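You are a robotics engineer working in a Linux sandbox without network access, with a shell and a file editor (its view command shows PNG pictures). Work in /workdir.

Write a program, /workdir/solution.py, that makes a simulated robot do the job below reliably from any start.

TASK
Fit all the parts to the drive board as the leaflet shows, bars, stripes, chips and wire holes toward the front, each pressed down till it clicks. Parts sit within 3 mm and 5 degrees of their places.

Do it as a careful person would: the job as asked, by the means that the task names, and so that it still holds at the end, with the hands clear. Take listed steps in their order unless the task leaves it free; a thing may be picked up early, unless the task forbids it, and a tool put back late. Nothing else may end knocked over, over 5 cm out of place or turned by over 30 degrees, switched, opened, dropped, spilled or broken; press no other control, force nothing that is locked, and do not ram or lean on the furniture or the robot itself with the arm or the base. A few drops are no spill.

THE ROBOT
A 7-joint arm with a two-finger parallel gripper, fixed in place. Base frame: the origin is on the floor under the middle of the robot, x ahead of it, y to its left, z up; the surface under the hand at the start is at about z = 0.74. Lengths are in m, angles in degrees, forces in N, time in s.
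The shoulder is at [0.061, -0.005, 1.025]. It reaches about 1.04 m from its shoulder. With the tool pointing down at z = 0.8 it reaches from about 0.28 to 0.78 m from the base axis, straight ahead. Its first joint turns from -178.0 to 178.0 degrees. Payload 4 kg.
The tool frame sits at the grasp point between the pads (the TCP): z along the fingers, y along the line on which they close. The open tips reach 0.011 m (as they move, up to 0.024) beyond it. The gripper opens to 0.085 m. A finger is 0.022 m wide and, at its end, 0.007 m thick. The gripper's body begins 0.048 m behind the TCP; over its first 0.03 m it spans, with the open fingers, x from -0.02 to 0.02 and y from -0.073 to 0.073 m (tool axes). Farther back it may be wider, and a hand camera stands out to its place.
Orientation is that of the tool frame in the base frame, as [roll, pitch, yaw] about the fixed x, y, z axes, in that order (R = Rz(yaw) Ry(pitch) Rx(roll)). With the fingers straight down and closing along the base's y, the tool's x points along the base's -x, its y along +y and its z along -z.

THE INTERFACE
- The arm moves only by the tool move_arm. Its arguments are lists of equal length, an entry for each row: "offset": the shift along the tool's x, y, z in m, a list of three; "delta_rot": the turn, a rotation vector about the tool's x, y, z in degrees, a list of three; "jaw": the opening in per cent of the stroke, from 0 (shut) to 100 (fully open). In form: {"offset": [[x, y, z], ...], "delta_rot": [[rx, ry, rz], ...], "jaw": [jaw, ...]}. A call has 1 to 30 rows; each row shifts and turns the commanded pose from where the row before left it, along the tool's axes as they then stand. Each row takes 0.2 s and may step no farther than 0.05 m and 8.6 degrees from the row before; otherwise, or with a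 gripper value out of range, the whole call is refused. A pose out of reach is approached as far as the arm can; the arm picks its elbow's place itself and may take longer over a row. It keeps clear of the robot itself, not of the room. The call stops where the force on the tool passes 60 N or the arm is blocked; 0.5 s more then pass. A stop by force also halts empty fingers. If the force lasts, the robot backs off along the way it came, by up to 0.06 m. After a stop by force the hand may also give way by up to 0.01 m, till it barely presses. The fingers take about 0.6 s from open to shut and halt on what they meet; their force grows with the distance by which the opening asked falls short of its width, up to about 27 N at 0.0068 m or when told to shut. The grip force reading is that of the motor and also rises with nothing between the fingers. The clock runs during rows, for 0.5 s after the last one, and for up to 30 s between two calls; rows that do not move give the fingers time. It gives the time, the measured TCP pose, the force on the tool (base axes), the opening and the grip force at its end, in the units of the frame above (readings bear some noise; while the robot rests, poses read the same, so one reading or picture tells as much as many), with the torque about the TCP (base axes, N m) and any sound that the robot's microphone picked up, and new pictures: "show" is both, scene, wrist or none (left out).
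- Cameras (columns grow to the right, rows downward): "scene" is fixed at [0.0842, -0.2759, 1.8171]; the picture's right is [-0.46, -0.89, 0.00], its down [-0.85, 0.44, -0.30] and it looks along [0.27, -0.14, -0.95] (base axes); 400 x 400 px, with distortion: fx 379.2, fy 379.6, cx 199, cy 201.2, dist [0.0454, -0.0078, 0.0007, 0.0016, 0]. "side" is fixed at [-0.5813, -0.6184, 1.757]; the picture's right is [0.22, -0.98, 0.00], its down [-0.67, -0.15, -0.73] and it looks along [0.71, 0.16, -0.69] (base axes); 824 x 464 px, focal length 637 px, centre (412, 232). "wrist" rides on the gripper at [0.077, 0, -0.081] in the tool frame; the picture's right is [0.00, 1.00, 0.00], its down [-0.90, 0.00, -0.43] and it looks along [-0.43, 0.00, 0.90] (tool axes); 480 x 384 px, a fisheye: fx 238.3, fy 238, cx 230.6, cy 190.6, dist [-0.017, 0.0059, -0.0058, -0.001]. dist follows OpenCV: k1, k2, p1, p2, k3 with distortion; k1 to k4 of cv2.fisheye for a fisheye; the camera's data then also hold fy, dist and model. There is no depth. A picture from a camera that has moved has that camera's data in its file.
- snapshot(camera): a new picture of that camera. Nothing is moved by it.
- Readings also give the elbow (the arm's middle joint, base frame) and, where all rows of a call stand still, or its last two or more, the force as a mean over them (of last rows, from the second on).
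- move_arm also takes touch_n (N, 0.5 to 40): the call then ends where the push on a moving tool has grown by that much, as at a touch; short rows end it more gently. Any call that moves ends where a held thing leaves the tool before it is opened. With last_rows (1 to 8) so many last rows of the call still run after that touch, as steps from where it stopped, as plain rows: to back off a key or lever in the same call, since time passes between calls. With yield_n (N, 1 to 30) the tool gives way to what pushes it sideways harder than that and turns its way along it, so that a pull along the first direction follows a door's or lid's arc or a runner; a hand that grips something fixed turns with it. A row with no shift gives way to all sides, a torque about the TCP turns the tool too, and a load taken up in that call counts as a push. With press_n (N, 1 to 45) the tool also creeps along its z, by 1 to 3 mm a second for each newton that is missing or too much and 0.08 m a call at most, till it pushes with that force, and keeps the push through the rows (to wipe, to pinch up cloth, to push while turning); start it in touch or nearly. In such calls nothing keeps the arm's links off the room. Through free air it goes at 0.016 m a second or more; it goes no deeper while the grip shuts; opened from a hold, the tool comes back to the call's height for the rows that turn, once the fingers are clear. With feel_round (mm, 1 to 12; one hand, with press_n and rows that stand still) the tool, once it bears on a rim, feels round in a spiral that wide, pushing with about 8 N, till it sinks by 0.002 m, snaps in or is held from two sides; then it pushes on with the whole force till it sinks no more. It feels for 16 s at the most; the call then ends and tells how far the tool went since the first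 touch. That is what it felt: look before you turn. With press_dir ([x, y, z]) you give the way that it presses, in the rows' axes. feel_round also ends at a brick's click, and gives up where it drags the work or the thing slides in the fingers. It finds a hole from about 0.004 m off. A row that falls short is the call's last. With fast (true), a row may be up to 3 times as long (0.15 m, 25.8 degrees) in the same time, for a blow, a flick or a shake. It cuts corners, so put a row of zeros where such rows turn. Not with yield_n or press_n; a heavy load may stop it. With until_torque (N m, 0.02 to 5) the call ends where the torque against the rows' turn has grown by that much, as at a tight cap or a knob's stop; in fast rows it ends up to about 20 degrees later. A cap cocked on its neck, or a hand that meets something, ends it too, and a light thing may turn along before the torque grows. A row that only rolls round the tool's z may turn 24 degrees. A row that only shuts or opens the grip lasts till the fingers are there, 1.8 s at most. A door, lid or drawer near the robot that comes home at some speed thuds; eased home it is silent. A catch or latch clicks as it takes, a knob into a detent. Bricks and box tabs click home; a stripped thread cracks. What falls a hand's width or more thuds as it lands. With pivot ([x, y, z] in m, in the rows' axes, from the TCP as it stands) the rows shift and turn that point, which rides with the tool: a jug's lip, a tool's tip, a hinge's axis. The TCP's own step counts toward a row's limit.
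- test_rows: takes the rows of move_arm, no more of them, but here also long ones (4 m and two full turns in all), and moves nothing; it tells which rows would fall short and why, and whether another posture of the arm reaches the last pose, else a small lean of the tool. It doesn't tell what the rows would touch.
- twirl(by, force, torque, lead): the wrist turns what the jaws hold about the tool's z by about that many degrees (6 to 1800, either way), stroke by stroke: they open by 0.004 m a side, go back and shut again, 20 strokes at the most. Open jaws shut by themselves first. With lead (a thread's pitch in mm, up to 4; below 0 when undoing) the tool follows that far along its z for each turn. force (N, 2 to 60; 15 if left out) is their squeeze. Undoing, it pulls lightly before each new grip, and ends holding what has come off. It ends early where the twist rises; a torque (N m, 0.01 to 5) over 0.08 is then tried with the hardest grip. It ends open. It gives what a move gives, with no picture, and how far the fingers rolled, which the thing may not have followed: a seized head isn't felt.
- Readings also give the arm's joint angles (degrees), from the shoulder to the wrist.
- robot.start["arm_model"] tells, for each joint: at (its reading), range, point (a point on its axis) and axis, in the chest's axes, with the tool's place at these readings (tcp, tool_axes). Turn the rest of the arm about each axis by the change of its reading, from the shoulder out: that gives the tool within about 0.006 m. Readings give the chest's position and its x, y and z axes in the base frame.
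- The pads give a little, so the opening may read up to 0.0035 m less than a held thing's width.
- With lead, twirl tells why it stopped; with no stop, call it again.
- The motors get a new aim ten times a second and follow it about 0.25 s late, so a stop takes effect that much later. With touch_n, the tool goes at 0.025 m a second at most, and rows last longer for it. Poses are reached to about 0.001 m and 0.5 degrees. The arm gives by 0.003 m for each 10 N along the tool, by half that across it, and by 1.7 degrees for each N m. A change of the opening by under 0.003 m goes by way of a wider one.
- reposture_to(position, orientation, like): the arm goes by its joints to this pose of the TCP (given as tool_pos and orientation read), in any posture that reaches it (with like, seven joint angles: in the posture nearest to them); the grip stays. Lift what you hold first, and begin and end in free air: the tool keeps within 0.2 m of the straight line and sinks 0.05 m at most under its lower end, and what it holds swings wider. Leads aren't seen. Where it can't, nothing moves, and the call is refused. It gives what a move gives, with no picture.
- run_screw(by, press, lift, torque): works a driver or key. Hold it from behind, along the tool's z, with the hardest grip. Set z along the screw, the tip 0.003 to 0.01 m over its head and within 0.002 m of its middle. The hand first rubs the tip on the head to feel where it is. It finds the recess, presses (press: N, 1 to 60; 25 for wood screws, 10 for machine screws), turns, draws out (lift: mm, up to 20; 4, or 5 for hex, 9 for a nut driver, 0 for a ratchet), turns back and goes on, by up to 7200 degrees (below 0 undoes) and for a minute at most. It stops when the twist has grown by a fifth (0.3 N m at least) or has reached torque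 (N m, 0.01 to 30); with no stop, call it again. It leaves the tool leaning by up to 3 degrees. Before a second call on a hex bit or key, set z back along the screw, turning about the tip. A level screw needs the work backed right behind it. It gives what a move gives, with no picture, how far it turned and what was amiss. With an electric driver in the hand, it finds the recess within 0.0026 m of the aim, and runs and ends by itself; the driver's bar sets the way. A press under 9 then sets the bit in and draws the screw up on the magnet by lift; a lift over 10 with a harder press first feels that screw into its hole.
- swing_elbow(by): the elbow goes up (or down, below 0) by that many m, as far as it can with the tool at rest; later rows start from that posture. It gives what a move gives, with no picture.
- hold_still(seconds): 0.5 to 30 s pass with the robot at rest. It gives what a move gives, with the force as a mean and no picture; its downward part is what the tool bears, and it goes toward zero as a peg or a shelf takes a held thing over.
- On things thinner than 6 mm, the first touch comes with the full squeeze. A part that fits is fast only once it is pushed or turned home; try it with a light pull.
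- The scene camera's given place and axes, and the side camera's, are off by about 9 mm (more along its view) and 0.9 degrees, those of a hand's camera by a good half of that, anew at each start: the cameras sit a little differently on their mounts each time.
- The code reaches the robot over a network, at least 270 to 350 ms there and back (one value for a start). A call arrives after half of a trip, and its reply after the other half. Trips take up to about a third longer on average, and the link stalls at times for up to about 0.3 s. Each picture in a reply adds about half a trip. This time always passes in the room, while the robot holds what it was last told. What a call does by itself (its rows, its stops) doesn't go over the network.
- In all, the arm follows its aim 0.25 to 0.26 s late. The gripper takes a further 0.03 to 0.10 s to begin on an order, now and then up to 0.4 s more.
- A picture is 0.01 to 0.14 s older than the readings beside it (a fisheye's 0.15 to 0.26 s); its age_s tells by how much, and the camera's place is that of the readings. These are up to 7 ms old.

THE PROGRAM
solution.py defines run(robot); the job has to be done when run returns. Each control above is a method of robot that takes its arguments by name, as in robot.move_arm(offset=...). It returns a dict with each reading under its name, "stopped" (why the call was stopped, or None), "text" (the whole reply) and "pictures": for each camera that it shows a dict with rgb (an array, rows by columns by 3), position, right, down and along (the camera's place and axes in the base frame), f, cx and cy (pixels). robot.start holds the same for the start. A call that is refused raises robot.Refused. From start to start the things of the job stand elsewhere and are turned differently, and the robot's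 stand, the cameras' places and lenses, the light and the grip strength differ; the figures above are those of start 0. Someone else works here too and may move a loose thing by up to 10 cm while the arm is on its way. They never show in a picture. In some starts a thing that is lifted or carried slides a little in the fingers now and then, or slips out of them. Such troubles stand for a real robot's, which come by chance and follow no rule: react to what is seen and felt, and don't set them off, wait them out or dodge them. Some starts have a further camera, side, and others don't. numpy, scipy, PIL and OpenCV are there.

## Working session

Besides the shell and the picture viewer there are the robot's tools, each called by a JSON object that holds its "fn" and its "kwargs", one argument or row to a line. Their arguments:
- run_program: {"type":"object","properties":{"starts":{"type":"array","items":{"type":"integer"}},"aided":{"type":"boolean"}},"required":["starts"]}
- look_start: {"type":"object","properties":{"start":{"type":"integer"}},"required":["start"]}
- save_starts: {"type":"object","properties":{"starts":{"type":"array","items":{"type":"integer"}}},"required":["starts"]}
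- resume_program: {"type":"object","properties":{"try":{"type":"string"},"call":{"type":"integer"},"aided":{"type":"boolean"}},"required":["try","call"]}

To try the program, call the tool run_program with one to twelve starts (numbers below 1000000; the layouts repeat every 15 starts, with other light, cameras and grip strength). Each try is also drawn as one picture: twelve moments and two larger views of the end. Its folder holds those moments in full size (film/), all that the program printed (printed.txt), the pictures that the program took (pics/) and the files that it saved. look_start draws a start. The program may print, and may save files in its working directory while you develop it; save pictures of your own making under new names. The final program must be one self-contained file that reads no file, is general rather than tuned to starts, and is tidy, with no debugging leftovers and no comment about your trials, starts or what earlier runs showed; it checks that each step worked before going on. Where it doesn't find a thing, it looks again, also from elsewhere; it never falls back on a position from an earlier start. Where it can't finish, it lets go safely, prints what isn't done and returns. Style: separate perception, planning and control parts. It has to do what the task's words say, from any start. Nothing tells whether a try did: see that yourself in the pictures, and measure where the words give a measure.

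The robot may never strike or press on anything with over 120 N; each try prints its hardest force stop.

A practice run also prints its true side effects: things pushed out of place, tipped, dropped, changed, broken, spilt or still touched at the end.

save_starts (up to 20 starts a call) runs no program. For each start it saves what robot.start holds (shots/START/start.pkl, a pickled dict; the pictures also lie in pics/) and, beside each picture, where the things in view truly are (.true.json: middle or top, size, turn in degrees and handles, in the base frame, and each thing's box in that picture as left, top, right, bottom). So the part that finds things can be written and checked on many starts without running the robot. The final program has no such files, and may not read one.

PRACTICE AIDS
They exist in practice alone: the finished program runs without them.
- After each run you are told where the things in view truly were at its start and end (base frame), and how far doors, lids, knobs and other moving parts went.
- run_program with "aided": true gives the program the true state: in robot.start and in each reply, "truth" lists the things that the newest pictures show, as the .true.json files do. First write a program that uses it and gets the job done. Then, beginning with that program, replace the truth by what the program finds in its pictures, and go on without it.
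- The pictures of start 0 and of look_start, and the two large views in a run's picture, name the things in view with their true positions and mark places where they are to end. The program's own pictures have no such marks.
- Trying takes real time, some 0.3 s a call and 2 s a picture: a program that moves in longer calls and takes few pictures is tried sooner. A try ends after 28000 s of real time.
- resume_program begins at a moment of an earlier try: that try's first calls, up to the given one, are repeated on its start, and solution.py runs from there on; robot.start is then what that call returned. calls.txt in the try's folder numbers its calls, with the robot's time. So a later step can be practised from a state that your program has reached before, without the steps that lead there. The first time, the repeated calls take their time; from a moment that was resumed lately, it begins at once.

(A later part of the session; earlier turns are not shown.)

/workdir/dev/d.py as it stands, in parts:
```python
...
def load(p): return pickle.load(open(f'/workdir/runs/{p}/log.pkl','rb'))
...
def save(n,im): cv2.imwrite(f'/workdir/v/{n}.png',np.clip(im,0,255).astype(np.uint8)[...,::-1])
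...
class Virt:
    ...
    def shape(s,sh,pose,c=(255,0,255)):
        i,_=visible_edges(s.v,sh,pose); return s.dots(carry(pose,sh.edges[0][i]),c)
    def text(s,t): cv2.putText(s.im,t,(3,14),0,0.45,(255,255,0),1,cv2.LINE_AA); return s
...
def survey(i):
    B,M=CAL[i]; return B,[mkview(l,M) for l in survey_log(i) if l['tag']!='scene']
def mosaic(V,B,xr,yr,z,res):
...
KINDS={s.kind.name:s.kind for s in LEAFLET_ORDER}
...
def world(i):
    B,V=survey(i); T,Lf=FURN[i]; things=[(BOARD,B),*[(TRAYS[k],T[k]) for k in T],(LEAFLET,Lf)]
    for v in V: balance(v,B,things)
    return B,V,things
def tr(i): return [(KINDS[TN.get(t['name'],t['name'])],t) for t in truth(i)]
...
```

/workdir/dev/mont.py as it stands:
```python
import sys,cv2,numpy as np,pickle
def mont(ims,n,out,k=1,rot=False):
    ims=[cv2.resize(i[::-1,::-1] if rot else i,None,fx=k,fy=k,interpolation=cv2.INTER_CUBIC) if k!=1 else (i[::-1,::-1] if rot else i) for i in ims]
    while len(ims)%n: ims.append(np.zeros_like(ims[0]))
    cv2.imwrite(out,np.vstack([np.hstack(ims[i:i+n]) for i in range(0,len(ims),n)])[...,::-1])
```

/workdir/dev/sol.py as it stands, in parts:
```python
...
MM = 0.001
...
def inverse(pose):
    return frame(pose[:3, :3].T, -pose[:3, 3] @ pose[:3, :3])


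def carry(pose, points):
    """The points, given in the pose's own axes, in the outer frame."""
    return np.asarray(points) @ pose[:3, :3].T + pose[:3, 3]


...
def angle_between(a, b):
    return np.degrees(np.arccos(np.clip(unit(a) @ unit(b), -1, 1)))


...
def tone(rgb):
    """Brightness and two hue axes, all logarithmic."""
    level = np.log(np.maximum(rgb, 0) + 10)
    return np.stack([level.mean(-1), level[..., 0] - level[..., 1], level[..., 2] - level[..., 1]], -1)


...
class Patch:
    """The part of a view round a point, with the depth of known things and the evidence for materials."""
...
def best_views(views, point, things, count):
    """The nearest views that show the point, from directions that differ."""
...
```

```bash
cd /workdir && cat dev/src/50_parts* dev/src/60_kin* dev/src/80_arm*
```

```text
# =============================================================================
# Perception: the parts
# =============================================================================

SIGHTS = sphere_points(400).astype(np.float32)
CUBE_TURNS = Rotation.create_group("O").as_matrix()
EVIDENCE_CAP = 3.0


def evidence(rgb, expected, materials, blur):
    """For each material, a picture of how strongly the colours speak for it against what is expected there."""
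    density = densities()[tone_bin(rgb)]
    behind = 0.4 * density[..., MATERIALS.index("anything")]
    for index in np.unique(expected):
        behind += cv2.GaussianBlur(np.float32(expected == index), (0, 0), blur) * density[..., index]
    own = np.moveaxis(density[..., [MATERIALS.index(name) for name in materials]], -1, 0)
    return np.clip(np.log((own + 0.05) / behind), -EVIDENCE_CAP, EVIDENCE_CAP)


class Patch:
    """The part of a view round a point, with the depth of known things and the evidence for materials."""

    def __init__(self, view, centre, half, things, materials):
        self.eye, distance = view.eye, np.linalg.norm(centre - view.eye)
        along = unit(centre - view.eye)
        right = unit(np.cross(view.pose[:3, 1], along))
        self.axes = np.stack([right, np.cross(along, right), along], 1)
        self.focal = view.focal[0]
        self.middle = int(np.ceil(half / distance * self.focal))
        self.size = 2 * self.middle + 1
        u, v = np.meshgrid(*[(np.arange(self.size) - self.middle) / self.focal] * 2)
        rays = unit(np.stack([u, v, np.ones(u.shape)], -1)) @ self.axes.T
        pixels = view.project(self.eye + rays)
        depth, expected = (each.reshape(u.shape) for each in trace(self.eye, rays.reshape(-1, 3), things + view.hand))
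        depth = depth * (rays @ along)
        near = cv2.dilate(np.uint8(depth < 0.7 * distance), np.ones((5, 5))) > 0
        self.depth = np.where(view.contains(pixels) & ~near, depth, 0).astype(np.float32)
        self.rgb = view.sample(pixels) * view.gain
        self.evidence = evidence(self.rgb, expected, materials, 1.0).reshape(-1, self.size).astype(np.float32)


@functools.lru_cache
def surface_samples(shape, spacing):
    """Points about the shape's middle, their materials, and each one's area as seen from each of SIGHTS."""
    points, normals, areas, materials = shape.surface(spacing)
    facing = np.maximum(SIGHTS @ normals.T, 0)
    facing[shape.blocks(points[None] + normals * 0.2 * MM, SIGHTS[:, None])] = 0
    return np.float32(points - shape.middle), np.float32(materials), np.float32(facing * areas)


def colour_scores(shape, patches, rotations, middles, spacing):
    """For poses of the shape: the summed evidence of the pixels that it covers, and their number."""
    points, materials, areas = surface_samples(shape, spacing)
    scores, counts = np.zeros((2, len(rotations)))
    for patch in patches:
        turned = np.float32(patch.axes.T @ rotations)
        offsets = np.float32((middles - patch.eye) @ patch.axes)
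        x, y, z = ((turned[:, axis] @ points.T + offsets[:, axis, None]) for axis in range(3))
        scale = np.float32(patch.focal) / z
        column, row = x * scale + patch.middle, np.clip(y * scale + patch.middle, 0, patch.size - 1)
        sight = np.argmin(np.einsum("nij,ni->nj", turned, offsets) @ SIGHTS.T, 1)
        weight = areas[sight] * scale * scale * (z < cv2.remap(patch.depth, column, row, cv2.INTER_NEAREST) + 2 * MM)
        value = cv2.remap(patch.evidence, column, row + materials * patch.size, cv2.INTER_LINEAR)
        scores += np.einsum("np,np->n", weight, value)
        counts += weight.sum(1)
    return scores, counts


def distinct(rotations, scores, count, angle):
    """The indices of the best rotations that are at least an angle apart."""
    kept, free = [], np.ones(len(scores), bool)
    flat = rotations.reshape(-1, 9)
    while free.any() and len(kept) < count:
        kept.append(np.argmax(np.where(free, scores, -np.inf)))
        free &= flat @ flat[kept[-1]] < 1 + 2 * np.cos(np.radians(angle))
    return kept


def climb(score, rotations, middles, shifts, radius, children=12):
    """Improves each pose by random steps that shrink through the given sizes."""
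    random = np.random.default_rng(0)
    count = len(rotations)
    for shift in shifts:
        steps = random.normal(size=(count, children, 6)) * shift * (random.random((count, children, 6)) < 0.6)
        steps[:, 0] = 0
        tried = Rotation.from_rotvec(steps[..., 3:].reshape(-1, 3) * 1.5 / radius).as_matrix()
        tried = tried @ np.repeat(rotations, children, 0), (middles[:, None] + steps[..., :3]).reshape(-1, 3)
        scores = score(*tried)
        best = scores.reshape(count, children).argmax(1) + np.arange(count) * children
        rotations, middles = tried[0][best], tried[1][best]
    return rotations, middles, scores[best]


@functools.lru_cache
def trial_rotations():
    """Each face up at each heading, and an even spread of all other rotations."""
    faces = [np.eye(3), turn(X, 90), turn(X, -90), turn(Y, 90), turn(Y, -90), turn(X, 180)]
    faces += [turn(np.cross(up, Z), angle_between(up, Z)) for up in sphere_points(70)]
    return np.array([turn(Z, yaw) @ face for face in faces for yaw in range(0, 360, 20)])


def ground_misfit(shape, terrain, rotations, middles):
    """How far each pose floats over the terrain or is sunk in it."""
    points = np.vstack([shape.corners - shape.middle, surface_samples(shape, shape.radius / 2)[0]])
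    points = np.float32(points @ rotations.transpose(0, 2, 1) + middles[:, None])
    return np.maximum(np.maximum(terrain.clearance(points, 2).min(1), -terrain.clearance(points, -2).min(1)), 0)


def pose_scores(shape, patches, terrain, fineness, rotations, middles):
    """The colours' evidence for poses, less for those that don't rest on the terrain."""
    scores, counts = colour_scores(shape, patches, rotations, middles, shape.radius / fineness)
    if terrain is None:
        return scores
    return scores - 0.1 * counts * np.clip(ground_misfit(shape, terrain, rotations, middles) / MM - 1, 0, 8)


def search_pose(kind, patches, terrain, guess):
    """Likely poses of a part whose middle is near a guess, the best first."""
    shape = kind.shape
    coarse, fine = (functools.partial(pose_scores, shape, patches, terrain, fineness) for fineness in (5, 11))
    rotations = trial_rotations()
    hub = kind.hub - shape.middle
    rotations, middles, scores = climb(coarse, rotations, guess - rotations @ hub / 2, [3 * MM], shape.radius, 4)
    for count, shifts in ((150, (3, 2.5, 2)), (40, (2, 1.5, 1.5, 1, 1))):
        kept = distinct(rotations, scores, count, 15)
        rotations, middles, scores = climb(coarse, rotations[kept], middles[kept], np.multiply(shifts, MM), shape.radius)
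    best = scores.argmax()
    twins = rotations[best] @ (turns(Z, np.arange(0, 360, 15)) if kind is CAN else CUBE_TURNS)
    rotations = np.vstack([rotations, twins])
    middles = np.vstack([middles, middles[best] + rotations[best] @ hub - twins @ hub])
    rotations, middles, scores = climb(coarse, rotations, middles, [1.0 * MM, 0.7 * MM], shape.radius)
    kept = distinct(rotations, fine(rotations, middles), 8, 20)
    shifts = np.geomspace(1.0, 0.25, 8) * MM
    rotations, middles, scores = climb(fine, rotations[kept], middles[kept], shifts, shape.radius)
    return [frame(rotations[i], middles[i] - rotations[i] @ shape.middle) for i in distinct(rotations, scores, 8, 15)]


def best_views(views, point, things, count):
    """The nearest views that show the point, from directions that differ."""
    cloud = point + 0.012 * sphere_points(14) * (1, 1, 0.3) + 0.005 * Z
    merit = np.array([view.shows(cloud, things).mean() ** 2 / np.linalg.norm(view.eye - point) ** 2 for view in views])
    sights = unit([view.eye - point for view in views])
    chosen = []
    while merit.max() > 2 and len(chosen) < count:
        chosen.append(merit.argmax())
        merit = merit * np.clip(np.linalg.norm(sights - sights[chosen[-1]], axis=1) / 0.5, 0, 1)
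    return [views[index] for index in chosen]


def mark_evidence(shape, pose, views, things):
    """Over how many pixels of their borders the black and white marks show their contrast."""
    total = 0.0
    for view in views:
        index, _ = visible_edges(view, shape, pose, things)
        index = index[shape.contrasts[shape.edges[5][index]] != 0]
        if len(index):
            points, _, outward, cap, _, number = (column[index] for column in shape.edges)
            outward = np.where(np.abs(outward @ shape.solids[number[0]].mark)[:, None] > 0.5, cap, outward)
            pixels = view.project(carry(pose, points + np.multiply.outer([-1.2 * MM, 1.2 * MM], outward)))
            inside, outside = tone(view.sample(pixels))[..., 0]
            width = np.linalg.norm(pixels[0] - pixels[1], axis=1)
            total += np.sum(np.tanh((outside - inside) / 0.25) * shape.contrasts[number] * np.minimum(width, 4)) * 0.6
    return total


@dataclass
class Sighting:
    """A part's pose with its evidence, the colours' and edges' agreement (up to 1) and its lead over twins."""
    kind: Kind
    pose: np.ndarray
    score: float
    colour: float
    edges: float
    sure_of_top: float = np.inf
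    sure_of_front: float = np.inf

    @property
    def credible(self):
        return self.colour > 0.15 and self.edges > 0.35

    def holds(self, point):
        """Whether a point lies in the part or close by."""
        local = carry(inverse(self.pose), point)
        return (np.abs(local - self.kind.shape.middle) < (self.kind.shape.high - self.kind.shape.low) / 2 + 3 * MM).all()

    @property
    def middle(self):
        return carry(self.pose, self.kind.shape.middle)


def judge(kind, pose, views, patches, things, terrain):
    """Weighs the evidence of colours, edges and marks for a pose."""
    shape = kind.shape
    placed = pose[None, :3, :3], carry(pose, shape.middle)[None]
    colour, count = np.ravel(colour_scores(shape, patches, *placed, shape.radius / 20))
    found = [match_edges(view, shape, pose, 1.5, visible_edges(view, shape, pose, things)) for view in views]
    edges = sum(np.sum((each.strength * np.exp(-(each.offset / each.pixel) ** 2) - 0.35) * shape.spacing / each.pixel)
                for each in found)
    score = pose_scores(shape, patches, terrain, 20, *placed)[0] + 4 * edges + 6 * mark_evidence(shape, pose, views, things)
    return Sighting(kind, pose, score, colour / (EVIDENCE_CAP * count + 30), edge_share(found))


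LOOSELY = (0.002,) * 3 + (0.1,) * 3


def fit_part(kind, views, guess, things, terrain):
    """The best sighting of a part near a guess, or None."""
    if not views:
        return None
    patches = [Patch(view, guess, kind.shape.radius + 0.015, things, kind.shape.materials) for view in views]

    def refined(pose):
        return judge(kind, fit_edges(views, kind.shape, pose, LOOSELY, (2.5, 2, 1.5, 1.5), things)[0], *context)

    context = views, patches, things, terrain
    best = max(map(refined, search_pose(kind, patches, terrain, guess)[:6]), key=lambda each: each.score)
    twins = sorted((judge(kind, pose, *context) for pose in kind.twins(best.pose)), key=lambda each: -each.score)
    best = twins[0] if apart(twins[0].pose, best.pose)[1] < 1 else refined(twins[0].pose)
    for twin in twins[1:]:
        lead = twins[0].score - twin.score
        if twin.pose[:3, 2] @ twins[0].pose[:3, 2] < 0.9:
            best.sure_of_top = min(best.sure_of_top, lead)
        elif twin.pose[:3, 0] @ twins[0].pose[:3, 0] < 0.9:
            best.sure_of_front = min(best.sure_of_front, lead)
    return best


def colour_spots(views, things, terrain, materials):
    """For each material, the places where the views agree on a blot of it, the clearest first."""
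    ground = carry(terrain.board, plane_grid(0.58, 0.35, 0.005))
    rise = -terrain.clearance(ground, -6)
    points = ground + np.add.outer([0.006, 0.014, 0.024], rise)[..., None] * Z
    points = points.reshape(-1, *ground.shape[1:])
    sums, weights = np.zeros((len(materials), *points.shape[:2])), np.full(points.shape[:2], 8.0)
    for view in views:
        pixels = np.stack(np.meshgrid(*[np.arange(0, size, 2) for size in view.rgb.shape[1::-1]]), -1)
        rays = view.rays(pixels).reshape(-1, 3)
        depth, expected = (each.reshape(pixels.shape[:2]) for each in trace(view.eye, rays, things + view.hand))
        depth = cv2.erode(np.float32(depth * view.contains(pixels, 4)), np.ones((3, 3)))
        at, distance = view.project(points) / 2, np.linalg.norm(points - view.eye, axis=-1)
        weight = view.contains(2 * at) * (view.sample(at, depth, cv2.INTER_NEAREST) > distance - 0.004) / distance ** 2
        weights += weight
        for total, blots in zip(sums, evidence(view.rgb[::2, ::2] * view.gain, expected, materials, 0.8)):
            total += weight * view.sample(at, cv2.GaussianBlur(blots, (0, 0), 1.7), cv2.INTER_LINEAR)
    spots = {}
    for material, total in zip(materials, sums):
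        clear = (total / weights).reshape(-1, *rise.shape) * (rise < 0.06)
        level, clear = clear.argmax(0), clear.max(0)
        rows, columns = np.nonzero((clear == ndimage.maximum_filter(clear, 7)) & (clear > 0.1))
        spots[material] = [points.reshape(-1, *ground.shape)[level[row, column], row, column]
                           for _, row, column in sorted(zip(-clear[rows, columns], rows, columns))]
    return spots


SEARCH_ORDER = ["yellow", "green", "purple", "navy", "blue", "maroon", "orange", "red", "copper", "brown",
                "beige", "black", "metal"]


def find_parts(kinds, views, things, terrain):
    """Sightings of as many of the kinds as the views show, the most telling colours first."""
    spots = colour_spots(views, things, terrain, sorted({kind.material for kind in kinds}))
    found = []
    for material in sorted(spots, key=SEARCH_ORDER.index):
        wanted = [kind for kind in kinds if kind.material == material]
        known = things + [(each.kind.shape, each.pose) for each in found]
        places = [spot for spot in spots[material] if not any(each.holds(spot) for each in found)]
        fits = []
        for place in places[:len(wanted) + 3]:
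            near = best_views(views, place, known, 4)
            if not any(each.holds(place) for each, _ in fits if each.colour > 0.55 and each.edges > 0.7):
                worth = 1 / (8 + sum(np.linalg.norm(view.eye - place) ** -2 for view in near))
                sightings = [fit_part(kind, near, place, known, terrain) for kind in dict.fromkeys(wanted)]
                fits += [(each, each.score * each.edges * worth) for each in sightings if each and each.credible]
        for sighting, _ in sorted(fits, key=lambda fit: -fit[1]):
            if sighting.kind in wanted and not any(each.holds(sighting.middle) for each in found):
                wanted.remove(sighting.kind)
                found.append(sighting)
    return found


# =============================================================================
# Planning: the arm's postures
# =============================================================================

DOWN = np.diag([-1.0, 1.0, -1.0]) @ turn(Z, 180)


def pointing_down(camera_heading, pitch=0.0):
    """The tool with its camera toward a heading; a pitch swings the fingers that way too."""
    return turn(Z, camera_heading) @ turn(Y, -pitch) @ DOWN


def turns(axis, degrees):
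    return Rotation.from_rotvec(np.outer(degrees, axis), degrees=True).as_matrix()


class Kinematics:
    """The arm seen as a shoulder, an elbow and a wrist, which is good to a few degrees."""

    SWIVELS = np.radians(np.arange(-60, 61, 10))

    def __init__(self, start):
        model = start["arm_model"]
        points = np.array(model["point"])
        self.shoulder = np.add(start["chest position"], (*points[0, :2], points[1, 2]))
        self.upper, self.fore, self.hand = np.linalg.norm(np.diff([*points[1::2], model["tcp"]], axis=0), axis=1)
        self.low, self.high = np.array(model["range"]).T

    def chain(self, joints):
        """The elbows, the wrists and the tool poses for rows of joint angles."""
        q = np.atleast_2d(joints).T
        upper = turns(Z, q[0]) @ turns(Y, q[1])
        fore = upper @ turns(Z, -q[2]) @ turns(Y, q[3])
        hand = fore @ turns(Z, -q[4]) @ turns(Y, q[5]) @ turns(Z, 180 - q[6])
        elbows = self.shoulder + self.upper * upper[:, :, 2]
        wrists = elbows + self.fore * fore[:, :, 2]
        return elbows, wrists, [frame(axes, wrist + self.hand * axes[:, 2]) for axes, wrist in zip(hand, wrists)]

    def postures(self, pose):
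        """Joint angles that reach the pose, and how awkward each set is (infinity: unusable)."""
        line = pose[:3, 3] - self.hand * pose[:3, 2] - self.shoulder
        distance = np.linalg.norm(line)
        along = (self.upper ** 2 - self.fore ** 2 + distance ** 2) / (2 * distance)
        if abs(along) >= self.upper:
            return np.zeros((1, 7)), np.full(1, np.inf)
        side = unit(np.cross(Z, line))
        out = np.outer(np.cos(self.SWIVELS), np.cross(unit(line), side)) + np.outer(np.sin(self.SWIVELS), side)
        elbow = along * unit(line) + np.sqrt(self.upper ** 2 - along ** 2) * out
        sign = np.where(elbow[:, :2] @ line[:2] < 0, -1, 1)
        q1 = np.degrees(np.arctan2(sign * elbow[:, 1], sign * elbow[:, 0]))
        q2 = sign * np.degrees(np.arccos(elbow[:, 2] / self.upper))
        upper = turns(Z, q1) @ turns(Y, q2)
        x, y, z = np.einsum("nij,ni->jn", upper, unit(line - elbow))
        q3, q4 = -np.degrees(np.arctan2(y, x)), np.degrees(np.arccos(z))
        wrist = (upper @ turns(Z, -q3) @ turns(Y, q4)).transpose(0, 2, 1) @ pose[:3, :3] @ turn(Z, 180)
        q5 = -np.degrees(np.arctan2(wrist[:, 1, 2], wrist[:, 0, 2]))
        q6 = np.degrees(np.arccos(np.clip(wrist[:, 2, 2], -1, 1)))
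        q7 = -np.degrees(np.arctan2(wrist[:, 2, 1], -wrist[:, 2, 0]))
        joints = np.vstack([np.c_[q1, q2, q3, q4, q5, q6, q7], np.c_[q1, q2, q3, q4, q5 + 180, -q6, q7 + 180]])
        joints = (joints + 180) % 360 - 180
        room = np.minimum(joints - self.low, self.high - joints) - (12, 5, 12, 3, 12, 3, 10)
        room[:, 3] = np.minimum(room[:, 3], joints[:, 3] - 16)
        strain = np.sum(1.5 * np.exp(-room / 7), 1) + 1.5 * np.exp(-(joints[:, 5] / 18) ** 2)
        strain += np.tile(self.SWIVELS, 2) ** 2 + (joints[:, 2] / 120) ** 2 + (joints[:, 4] / 150) ** 2
        return joints, np.where(room.min(1) > 0, strain, np.inf)

    def strain(self, pose):
        return self.postures(pose)[1].min()

    def posture(self, pose, near):
        """The easiest posture for the pose, with some weight on staying near another."""
        joints, strain = self.postures(pose)
        return joints[np.argmin(strain + np.abs(joints - near).sum(1) / 500)]

    def twist(self, start, end):
        """How far the tool turns about its own axis when the joints go straight from start to end."""
        poses = self.chain(np.linspace(start, end, 16))[2]
        return sum(rotvec(a[:3, :3].T @ b[:3, :3])[2] for a, b in zip(poses, poses[1:]))

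    def arc(self, start, end, twist):
        """Poses on a way round the shoulder, with the turn about the tool's axis nearest to twist."""
        axis = np.cross(start[:3, 2], end[:3, 2])
        tilt = angle_between(start[:3, 2], end[:3, 2])
        roll = rotvec((turn(axis, tilt) @ start[:3, :3]).T @ end[:3, :3])[2]
        roll += 360 * round((twist - roll) / 360)
        ends = [pose[:3, 3] - self.shoulder for pose in (start, end)]
        polar = [(np.hypot(*place[:2]), heading(place), place[2]) for place in ends]
        count = int(max(apart(start, end)[0] / 0.04, np.hypot(roll, tilt) / 15)) + 1
        poses = []
        for share in (np.arange(count) + 1) / count:
            radius, around, height = np.add(polar[0], share * np.subtract(polar[1], polar[0]))
            poses.append(frame(turn(axis, share * tilt) @ start[:3, :3] @ turn(Z, share * roll),
                               self.shoulder + turn(Z, around) @ (radius, 0, height)))
        return poses


# =============================================================================
# Control: the arm
# =============================================================================

STROKE = 0.085


class Arm:
    """The robot's controls in terms of poses in the base frame."""

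    def __init__(self, robot):
        self.robot = robot
        self.kinematics = Kinematics(robot.start)
        self.jaw = STROKE
        self.sounds = []
        self.note(robot.start)
        self.aim = self.pose

    def note(self, reply):
        self.reply = reply
        self.pose = frame(Rotation.from_euler("xyz", reply["orientation"], degrees=True).as_matrix(),
                          reply["tool_pos"])
        self.joints = np.array(reply["joint angles"])
        self.opening = max(reply["grip_width"], 0.0)
        self.force = np.array(reply.get("mean force", reply["force"]))
        self.stopped = reply["stopped"]
        self.sounds += [line for line in reply["text"].splitlines() if line.startswith("heard")]

    def rows(self, path, step, swing=8.0):
        """Rows that lead the commanded pose through the poses of the path."""
        offsets, rotations, pose = [], [], self.aim
        for goal in path:
            distance, angle = apart(pose, goal)
            count = int(max(distance / step, angle / swing)) + 1
            for following in [between(pose, goal, (row + 1) / count) for row in range(count)]:
                change = inverse(pose) @ following
                offsets.append(change[:3, 3].tolist())
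                rotations.append(rotvec(change[:3, :3]).tolist())
                pose = following
        return offsets, rotations

    def move(self, *path, step=0.04, rest=0, show=None, **options):
        """Moves through the poses and rests for some rows; False if the arm was stopped."""
        offsets, rotations = (rows + [[0, 0, 0]] * rest for rows in self.rows(path, step))
        for first in range(0, len(offsets), 30):
            chunk = slice(first, first + 30)
            if show and first + 30 >= len(offsets):
                options["show"] = show
            self.note(self.robot.move_arm(offset=offsets[chunk], delta_rot=rotations[chunk],
                                          jaw=[100 * self.jaw / STROKE] * len(offsets[chunk]), **options))
            if self.stopped:
                self.aim = self.pose
                return False
        self.aim = path[-1] if path else self.aim
        return True

    def can_follow(self, path):
        offsets, rotations = self.rows(path[:-1:1 + len(path) // 25] + path[-1:], step=1.0, swing=90.0)
        try:
            reply = self.robot.test_rows(offset=offsets, delta_rot=rotations, jaw=[100] * len(offsets))
        except self.robot.Refused:
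            return False
        return "would fall short" not in reply

    def set_jaw(self, opening):
        self.jaw = float(np.clip(opening, 0, STROKE))
        self.move(rest=3)

    def swing(self, pose, like):
        """Goes to the pose by the joints; False if that was refused or stopped."""
        angles = Rotation.from_matrix(pose[:3, :3]).as_euler("xyz", degrees=True)
        try:
            self.note(self.robot.reposture_to(position=pose[:3, 3].tolist(), orientation=angles.tolist(),
                                              like=like.tolist()))
        except self.robot.Refused as refusal:
            self.stopped = str(refusal)
            return False
        self.aim = self.pose if self.stopped else pose
        return not self.stopped

    def look(self):
        """A picture from the hand, taken at rest."""
        self.move(rest=1, show="wrist")
        return View(self.reply["pictures"]["wrist"], self.pose, self.opening)
```

```bash
cd /workdir && cat dev/d.py dev/x2.py dev/t7.py dev/t5.py dev/mk.sh dev/build.sh; ls runs; cat runs/009_start0/calls.txt | head -20
```

```text
import sys,pickle,time; sys.path.insert(0,'/workdir/dev')
import os; os.system('sh /workdir/dev/build.sh')
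from sol import *
from mont import mont
np.set_printoptions(suppress=True,linewidth=170,precision=3)
def rpy(o): return Rotation.from_euler('xyz',o,degrees=True).as_matrix()
H12=frame(Rotation.from_rotvec([0.42,0.44,0.25],degrees=True).as_matrix(),np.array([-0.52,1.89,0.62])*MM)
B12=frame(turn(Z,-90),(0.557,0.0897,0.74))
def load(p): return pickle.load(open(f'/workdir/runs/{p}/log.pkl','rb'))
def mkview(l,H=H12):
    v=View(l['pictures']['wrist'],frame(rpy(l['orientation']),l['tool_pos']),l['grip_width']); v.pose=v.given@H; return v
def save(n,im): cv2.imwrite(f'/workdir/v/{n}.png',np.clip(im,0,255).astype(np.uint8)[...,::-1])
def rect(v,P,xr,yr,z,res):
    xs=np.arange(xr[0],xr[1],res); ys=np.arange(yr[1],yr[0],-res); A,Bb=np.meshgrid(xs,ys)
    p=carry(P,np.stack([A,Bb,A*0+z],-1)*MM); uv=v.project(p); return v.sample(uv),v.contains(uv)
class Virt:
    def __init__(s,v,P,half=0.032,n=384):
        z=unit(P-v.eye); x=np.cross(z,Z)
        if np.linalg.norm(x)<0.2: x=-v.pose[:3,0]+z*(z@v.pose[:3,0])
        x=unit(x); y=np.cross(z,x); g=np.linspace(-half,half,n); A,Bb=np.meshgrid(g,g)
        s.im=np.ascontiguousarray(np.clip(v.sample(v.project(P+A[...,None]*x+Bb[...,None]*y)),0,255).astype(np.uint8))
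        s.v,s.P,s.x,s.y,s.z,s.half,s.n=v,P,x,y,z,half,n
    def px(s,Q):
        d=Q-s.v.eye; Q=s.v.eye+d*(np.linalg.norm(s.P-s.v.eye)/(d@s.z))[:,None]-s.P
        return (np.stack([Q@s.x,Q@s.y],1)/s.half+1)/2*(s.n-1)
    def dots(s,Q,c=(255,0,255),r=1):
        for p in s.px(Q):
            if np.abs(p).max()<1e4: cv2.circle(s.im,(int(p[0]*16),int(p[1]*16)),int(r*16),c,-1,cv2.LINE_AA,4)
        return s
    def shape(s,sh,pose,c=(255,0,255)):
        i,_=visible_edges(s.v,sh,pose); return s.dots(carry(pose,sh.edges[0][i]),c)
    def text(s,t): cv2.putText(s.im,t,(3,14),0,0.45,(255,255,0),1,cv2.LINE_AA); return s
import glob,json
def survey_log(i): return load(os.path.basename(glob.glob(f'/workdir/runs/009_start{i}')[0] if i<8 else f'010_start{i}'))
def truth(i): return json.load(open(f'/workdir/shots/{i}/pics/000_scene.true.json'))['things']
CAL=pickle.load(open('/workdir/v/cal.pkl','rb'))
def survey(i):
    B,M=CAL[i]; return B,[mkview(l,M) for l in survey_log(i) if l['tag']!='scene']
def mosaic(V,B,xr,yr,z,res):
    xs=np.arange(xr[0],xr[1],res); ys=np.arange(yr[1],yr[0],-res); A,Bb=np.meshgrid(xs,ys)
    p=carry(B,np.stack([A,Bb,A*0+z],-1)*MM); best=np.zeros(A.shape); im=np.zeros(A.shape+(3,),np.float32)
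    for v in V:
        uv=v.project(p); small=p[::6,::6]; ok=v.shows(small.reshape(-1,3)).reshape(small.shape[:2])
        ok=cv2.resize(cv2.erode(ok.astype(np.uint8),np.ones((3,3))),A.shape[::-1],interpolation=0)
        d=v.eye-p; r=np.linalg.norm(d,axis=-1); q=ok*(d[...,2]/r)**4/r
        m=q>best; im[m]=v.sample(uv)[m]; best[m]=q[m]
    return im
FURN=pickle.load(open('/workdir/v/furn.pkl','rb'))
KINDS={s.kind.name:s.kind for s in LEAFLET_ORDER}
TN={'three-way connector':'3-way connector','two-way connector':'2-way connector','four-way connector':'4-way connector','cube relay':'relay'}
def world(i):
    B,V=survey(i); T,Lf=FURN[i]; things=[(BOARD,B),*[(TRAYS[k],T[k]) for k in T],(LEAFLET,Lf)]
    for v in V: balance(v,B,things)
    return B,V,things
def tr(i): return [(KINDS[TN.get(t['name'],t['name'])],t) for t in truth(i)]
def errs(kind,p,t):
    tilt=angle_between(p[:3,2],Z); yaw=heading(p[:3,0]); per=180 if kind.symmetric else 360
    return np.linalg.norm(carry(p,kind.shape.middle)-t['centre'])*1000,tilt-t.get('tilt',0),(yaw-t['yaw']+per/2)%per-per/2

def run(robot):
    import time,pickle
    np.set_printoptions(suppress=True,linewidth=170,precision=1)
    a=Arm(robot); K=a.kinematics; log=[]
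    B,l=locate_board(View(robot.start['pictures']['scene']),(0.45,0),0.6)
    cam=inverse(a.pose)@View(robot.start['pictures']['wrist']).given
    def go(t):
        q=K.posture(t,a.joints); path=K.arc(a.aim,t,K.twist(a.joints,q)); t0=a.reply['t']
        if a.can_follow(path): a.move(*path); how='r'
        else: a.swing(t,q); how='S'
        print(how,'%.1f'%(a.reply['t']-t0),int(np.abs(a.joints-q).max()),round(apart(a.pose,t)[0]*1000,1),a.stopped or '',end=' | ')
    def view(P,d,h,pitches,tag):
        for p in pitches:
            R=pointing_down(heading(P-K.shoulder)+h,p); C=R@cam[:3,:3]
            t=frame(R,P-d*C[:,2]-R@cam[:3,3])
            if K.strain(t)<2: break
        else: print('none',tag); return
        go(t); v=a.look(); log.append(dict(a.reply,tag=tag)); return v
    v=view(B[:3,3],0.30,0,(20,10,0),'first')
    B,l=locate_board(v,B[:3,3],0.08); B,M,s=calibrate([v],B,np.eye(4),(5,3,2))
    vs=[view(carry(B,(x,0,0.03)),0.19,h,(10,0,20,-10),'cal') for h,x in ((135,0.07),(45,-0.07),(-45,0.07),(-135,-0.07))]
    vs=[q for q in vs if q is not None]+[v]
    B,M,s=calibrate(vs,B,M,(6,4,3,2,1.5,1.5)); print('\nboard',B[:3,3]*1000,heading(B[:3,0]),M[:3,3]*1000,rotvec(M[:3,:3])*100,s)
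    for x,y in [(.4,-.17),(.2,-.19),(0,-.19),(-.2,-.19),(-.4,-.17),(-.38,.06),(-.19,.07),(0,.09),(.19,.07),(.38,.08)]:
        view(carry(B,(x,y,0)),0.27,0,(20,10,0,30,40,-10),'survey')
    log.append(dict(robot.snapshot(camera='scene'),tag='scene'))
    pickle.dump(log,open('log.pkl','wb'))
from d import *
from multiprocessing import Pool
def one(i):
  t0=time.time(); B,V=survey(i)
  for v in V: balance(v,B,[(BOARD,B)])
  Tr=locate_trays(V,B); things=[(BOARD,B),*[(TRAYS[k],Tr[k]) for k in Tr],*locate_tall_things(V,B)]
  for v in V: balance(v,B,things)
  T=Terrain(B).adding(things); S=find_parts([s.kind for s in LEAFLET_ORDER],V,things,T); msg=[]
  for kind,t in tr(i):
    c=[s for s in S if s.kind is kind]
    if not c: msg.append('MISS '+kind.name); continue
    s=min(c,key=lambda s:errs(kind,s.pose,t)[0]); e=errs(kind,s.pose,t); tilt=t.get('tilt',0)
    if e[0]>3.2 or abs(e[1])>5 or (tilt<30 and abs(e[2])>5): msg.append('%s t%d (%.0f %.0f %.0f) top %.0f fr %.0f'%(kind.name,tilt,*e,s.sure_of_top,s.sure_of_front))
  print(i,len(S),len(things),'%.0fs'%(time.time()-t0),'; '.join(msg),flush=True)
  return [(s.kind.name,s.pose,s.colour,s.edges,s.sure_of_top,s.sure_of_front) for s in S],[(sh.solids[0].corners,p) for sh,p in things[4:]]
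if __name__=='__main__':
  R=Pool(2).map(one,range(15),1); pickle.dump(R,open('../v/found.pkl','wb'))
from d import *
from multiprocessing import Pool
def one(i):
  B,V,things=world(i); out=[]; T=Terrain(B).adding(things)
  for kind,t in tr(i):
    t0=time.time(); c=np.array(t['centre']); vs=best_views(V,c,things,4)
    S=fit_part(kind,vs,c+(.002,-.002,.001),things,T); e=errs(kind,S[0].pose,t); tilt=t.get('tilt',0)
    bad=e[0]>2.6 or abs(e[1])>5 or (tilt<30 and abs(e[2])>5)
    good=[k for k,s in enumerate(S) if (lambda e:e[0]<2.6 and abs(e[1])<5 and(tilt>30 or abs(e[2])<5))(errs(kind,s.pose,t))]
    out.append((bad,'%d %-17s tilt %d err %.1f %.0f %.0f'%(i,kind.name,tilt,*e)+' %s col %.2f edge %.2f right:%s %.1fs'%(np.int32([s.score for s in S[:3]]),S[0].colour,S[0].edges,[(k,int(S[k].score)) for k in good[:1]],time.time()-t0),
       [Virt(v,c,0.03,190).shape(kind.shape,S[0].pose).im for v in (vs*4)[:4]],e,S[0].colour,S[0].edges,kind.name))
  return out
if __name__=='__main__':
  R=sum(Pool(2).map(one,range(15)),[]); bad=[r for r in R if r[0]]
  for r in bad[:30]: print(r[1])
  print(len(bad),len(R),np.median(np.abs([r[3] for r in R if not r[0]]),0))
  for n in KINDS:
    q=np.array([r[4:6] for r in R if r[6]==n and not r[0]])
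    if len(q): print(n,'min',q.min(0).round(2),'med',np.median(q,0).round(2))
  mont(sum([r[2] for r in bad[:16]],[]),8,'../v/t.png')
#!/bin/sh
cd /workdir; sh dev/build.sh; cat dev/sol.py "$@" > solution.py
#!/bin/sh
cd /workdir; cat dev/src/*.py > dev/sol.py
002_start3
003_start12
004_start12
005_start12
006_start12
007_start12
008_start10
008_start7
009_start0
009_start1
009_start2
009_start3
009_start4
009_start5
009_start6
009_start7
010_start10
010_start11
010_start12
010_start13
010_start14
010_start8
010_start9
1 1.2 s test_rows
2 5.6 s move_arm
3 6.7 s move_arm
4 7.5 s test_rows
5 11.9 s move_arm
6 13.1 s move_arm
7 13.5 s test_rows
8 16.8 s move_arm
9 17.9 s move_arm
10 18.4 s test_rows
11 22.0 s move_arm
12 23.1 s move_arm
13 23.6 s test_rows
14 26.9 s move_arm
15 27.9 s move_arm
16 29.1 s test_rows
17 33.0 s move_arm
18 34.1 s move_arm
19 34.6 s test_rows
20 36.8 s move_arm
```

View /workdir/start0/pics/000_scene.png

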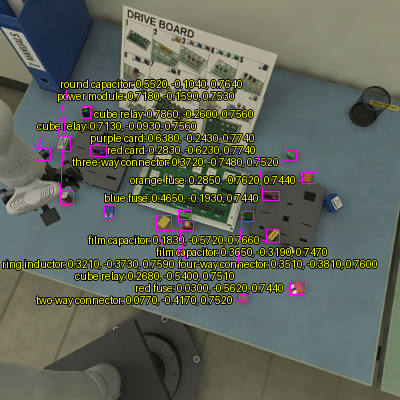

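```bash
cd /workdir/dev && cat > q1.py <<'E'
from d import *
import collections
c=collections.defaultdict(list)
for i in range(15):
    for k,t in tr(i): c[k.name].append(int(t.get('tilt',0)))
for k,v in c.items(): print(k,sorted(collections.Counter(v).items()))
ims=[]
for i in (0,4):
    B,V=survey(i); ims.append(mosaic(V,B,(-540,540),(-300,260),12,0.9))
save('t',np.vstack(ims))
E
python q1.py
```

```text
film capacitor [(0, 1), (66, 1), (68, 1), (82, 1), (90, 25), (180, 1)]
red fuse [(87, 1), (88, 12), (100, 1), (101, 1)]
blue fuse [(88, 14), (104, 1)]
orange fuse [(88, 13), (93, 1), (100, 1)]
3-way connector [(0, 14), (90, 1)]
2-way connector [(0, 14), (90, 1)]
4-way connector [(0, 12), (21, 2), (90, 1)]
relay [(0, 36), (90, 9)]
red card [(0, 15)]
purple card [(0, 15)]
ring inductor [(0, 11), (6, 1), (98, 3)]
power module [(0, 14), (51, 1)]
round capacitor [(0, 13), (69, 1), (90, 1)]
```

View /workdir/v/t.png

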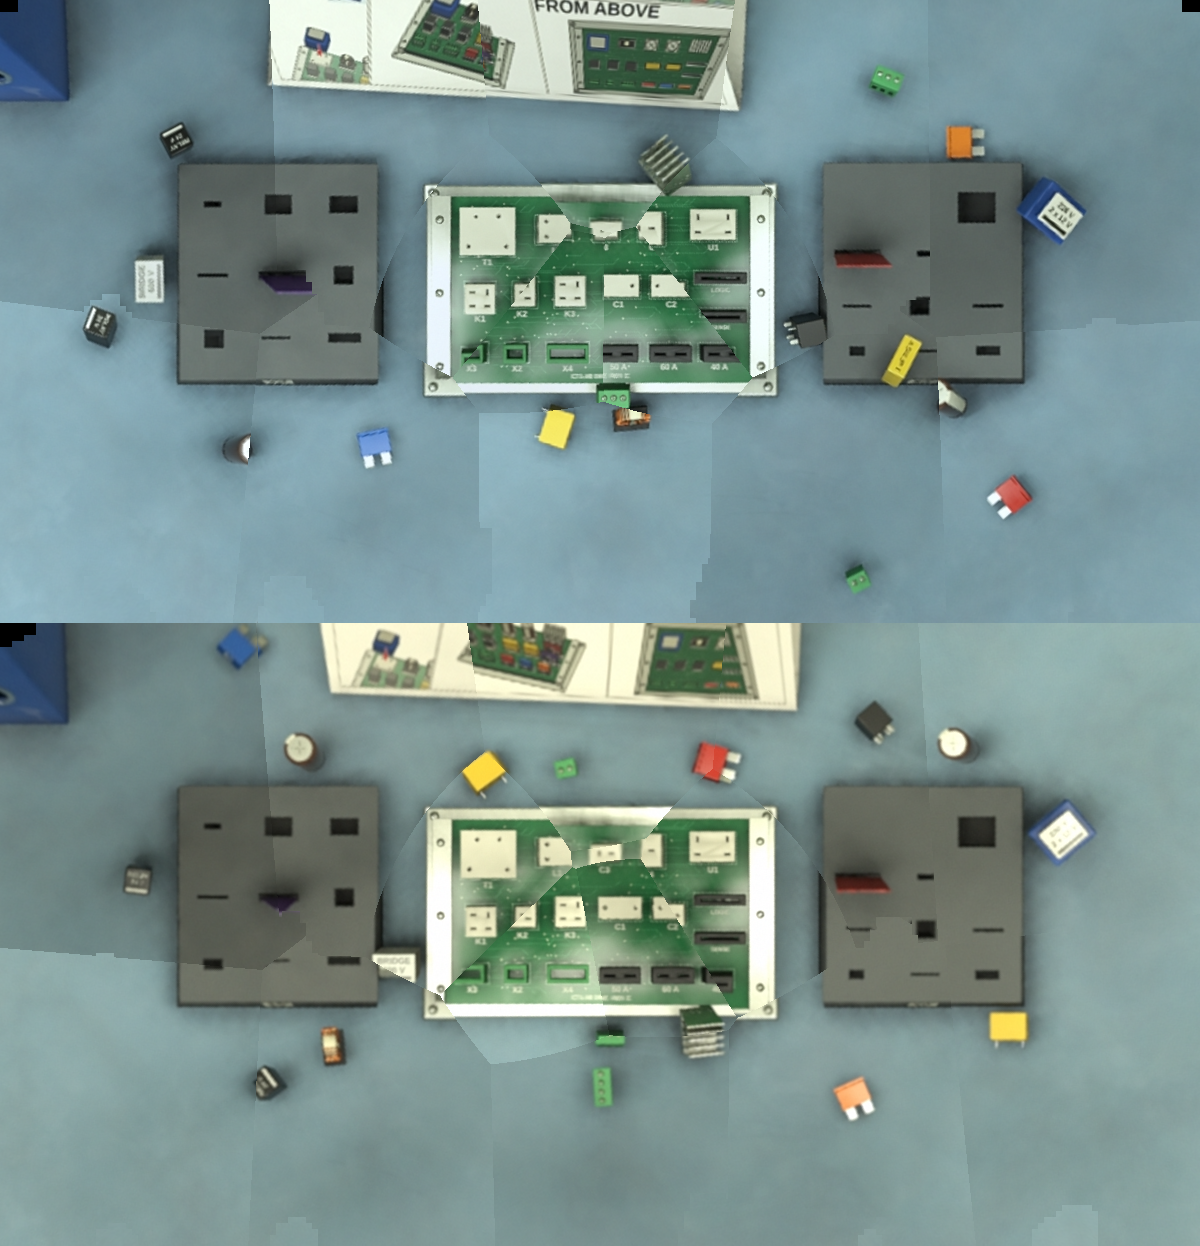

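```bash
cd /workdir/dev && cat > q2.py <<'E'
from d import *
F=pickle.load(open('../v/found.pkl','rb'))
ims=[]
for i in range(15):
    B,V,things=world(i)
    c=[f for f in F[i][0] if f[0]=='heat sink']
    k=KINDS['heat sink']
    P=carry(c[0][1],k.shape.middle) if c else None
    if i==0: P=carry(B,(0.058,0.112,0.014))
    print(i,np.round(carry(inverse(B),P)*1000), [round(angle_between(x[1][:3,2],Z)) for x in c],[np.round(x[2:4],2) for x in c])
    vs=best_views(V,P,things,4)
    ims+=[Virt(v,P,0.033,160).text(str(i)).im for v in (vs*4)[:4]]
mont(ims,8,'../v/t.png')
E
python q2.py
```

```text
0 [ 58. 112.  14.] [] []
1 [370. 146.  15.] [1] [array([0.38, 0.75])]
2 [-105.  127.   16.] [88] [array([0.36, 0.61])]
3 [329. -78.  27.] [39] [array([0.4 , 0.69])]
4 [  85. -108.   26.] [68] [array([0.28, 0.44])]
5 [418.  23.  18.] [19] [array([0.43, 0.51])]
6 [281. 129.  26.] [31] [array([0.43, 0.55])]
7 [272. 142.  25.] [42] [array([0.32, 0.61])]
8 [  26. -145.   16.] [1] [array([0.4 , 0.66])]
9 [ 51. 104.  25.] [85] [array([0.25, 0.37])]
10 [263. 101.  42.] [48] [array([0.18, 0.47])]
11 [ 110. -129.   16.] [3] [array([0.34, 0.52])]
12 [282. 171.  21.] [89] [array([0.55, 0.63])]
13 [351. 162.  25.] [119] [array([0.21, 0.55])]
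14 [ 249. -362.   27.] [132] [array([0.39, 0.45])]
```

View /workdir/v/t.png

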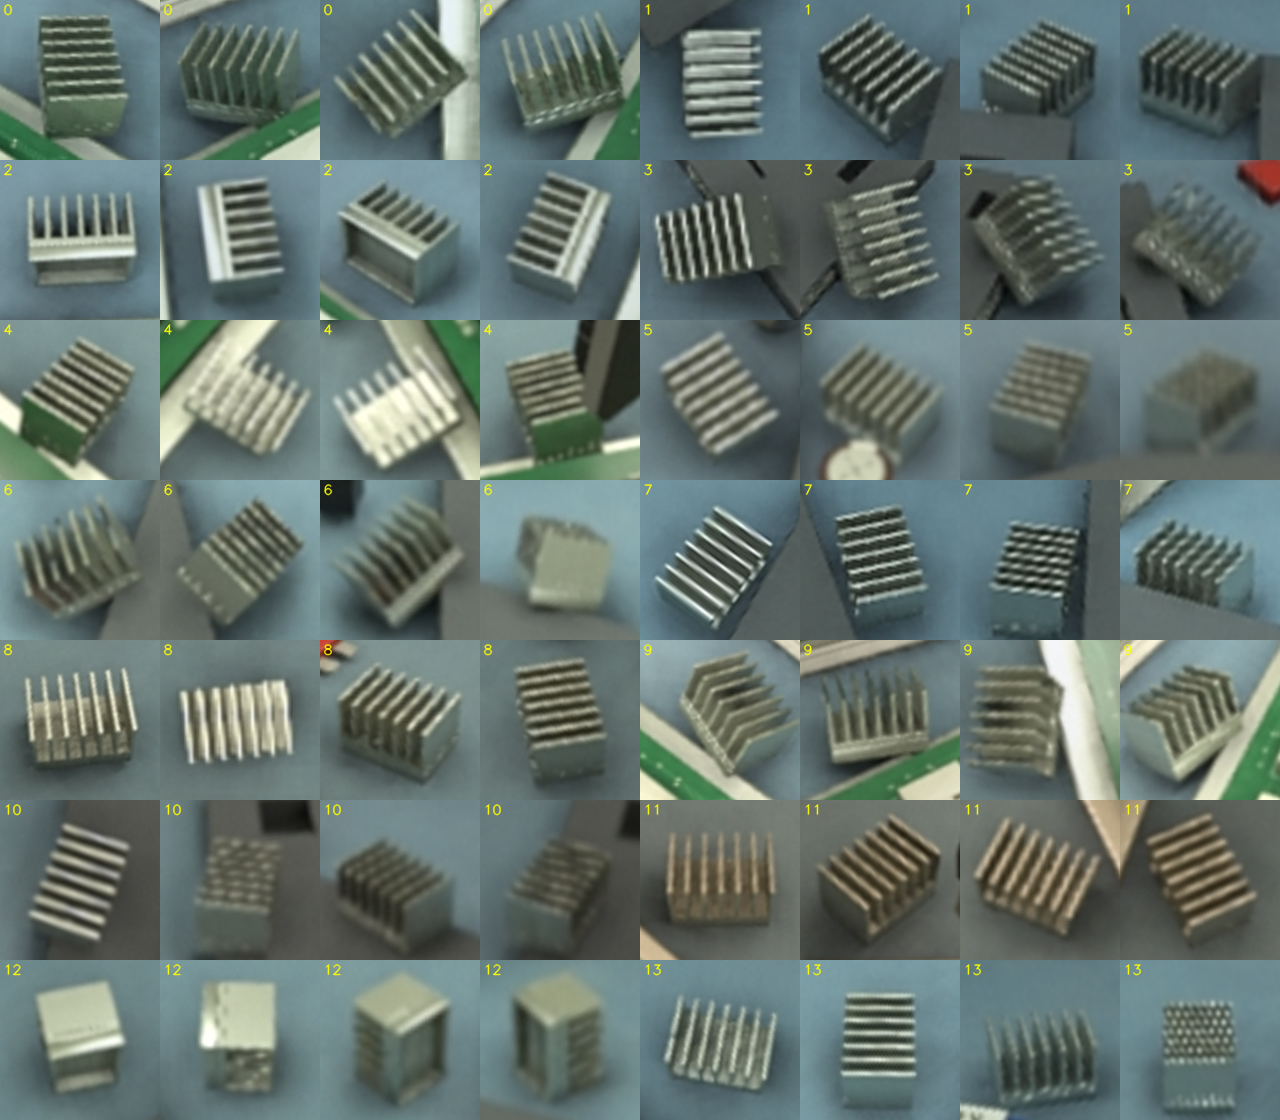

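```bash
cd /workdir/dev && cat > q3.py <<'E'
from d import *
F=pickle.load(open('../v/found.pkl','rb'))
def ribbed(rgb,pixel):
    s=1.6*MM/pixel
    level=tone(rgb)[...,0].astype(np.float32)
    rip=np.abs(level-cv2.GaussianBlur(level,(0,0),s))
    e=cv2.GaussianBlur(rip,(0,0),1.1*s)
    k=int(7*s)|1
    e=cv2.morphologyEx(e,cv2.MORPH_OPEN,cv2.getStructuringElement(cv2.MORPH_ELLIPSE,(k,k)))
    return np.clip(3*np.log(e/0.05),-3,3)
ims=[]
for i in (0,1,4,5,7,9,10,12,13):
    B,V,things=world(i)
    c=[f for f in F[i][0] if f[0]=='heat sink']
    k=KINDS['heat sink']
    P=carry(c[0][1],k.shape.middle) if c else None
    if i==0: P=carry(B,(0.058,0.112,0.014))
    vs=best_views(V,P,things,4)
    for v in (vs*4)[:4]:
        p=Patch(v,P,0.045,things,['metal']); e=ribbed(p.rgb,np.linalg.norm(P-v.eye)/p.focal)
        ims+=[cv2.resize(np.clip(p.rgb,0,255).astype(np.uint8),(130,130)),cv2.resize(np.dstack([np.uint8((e+3)*42)]*3),(130,130))]
mont(ims,8,'../v/t.png')
E
python q3.py
```

```text
(no output)
```

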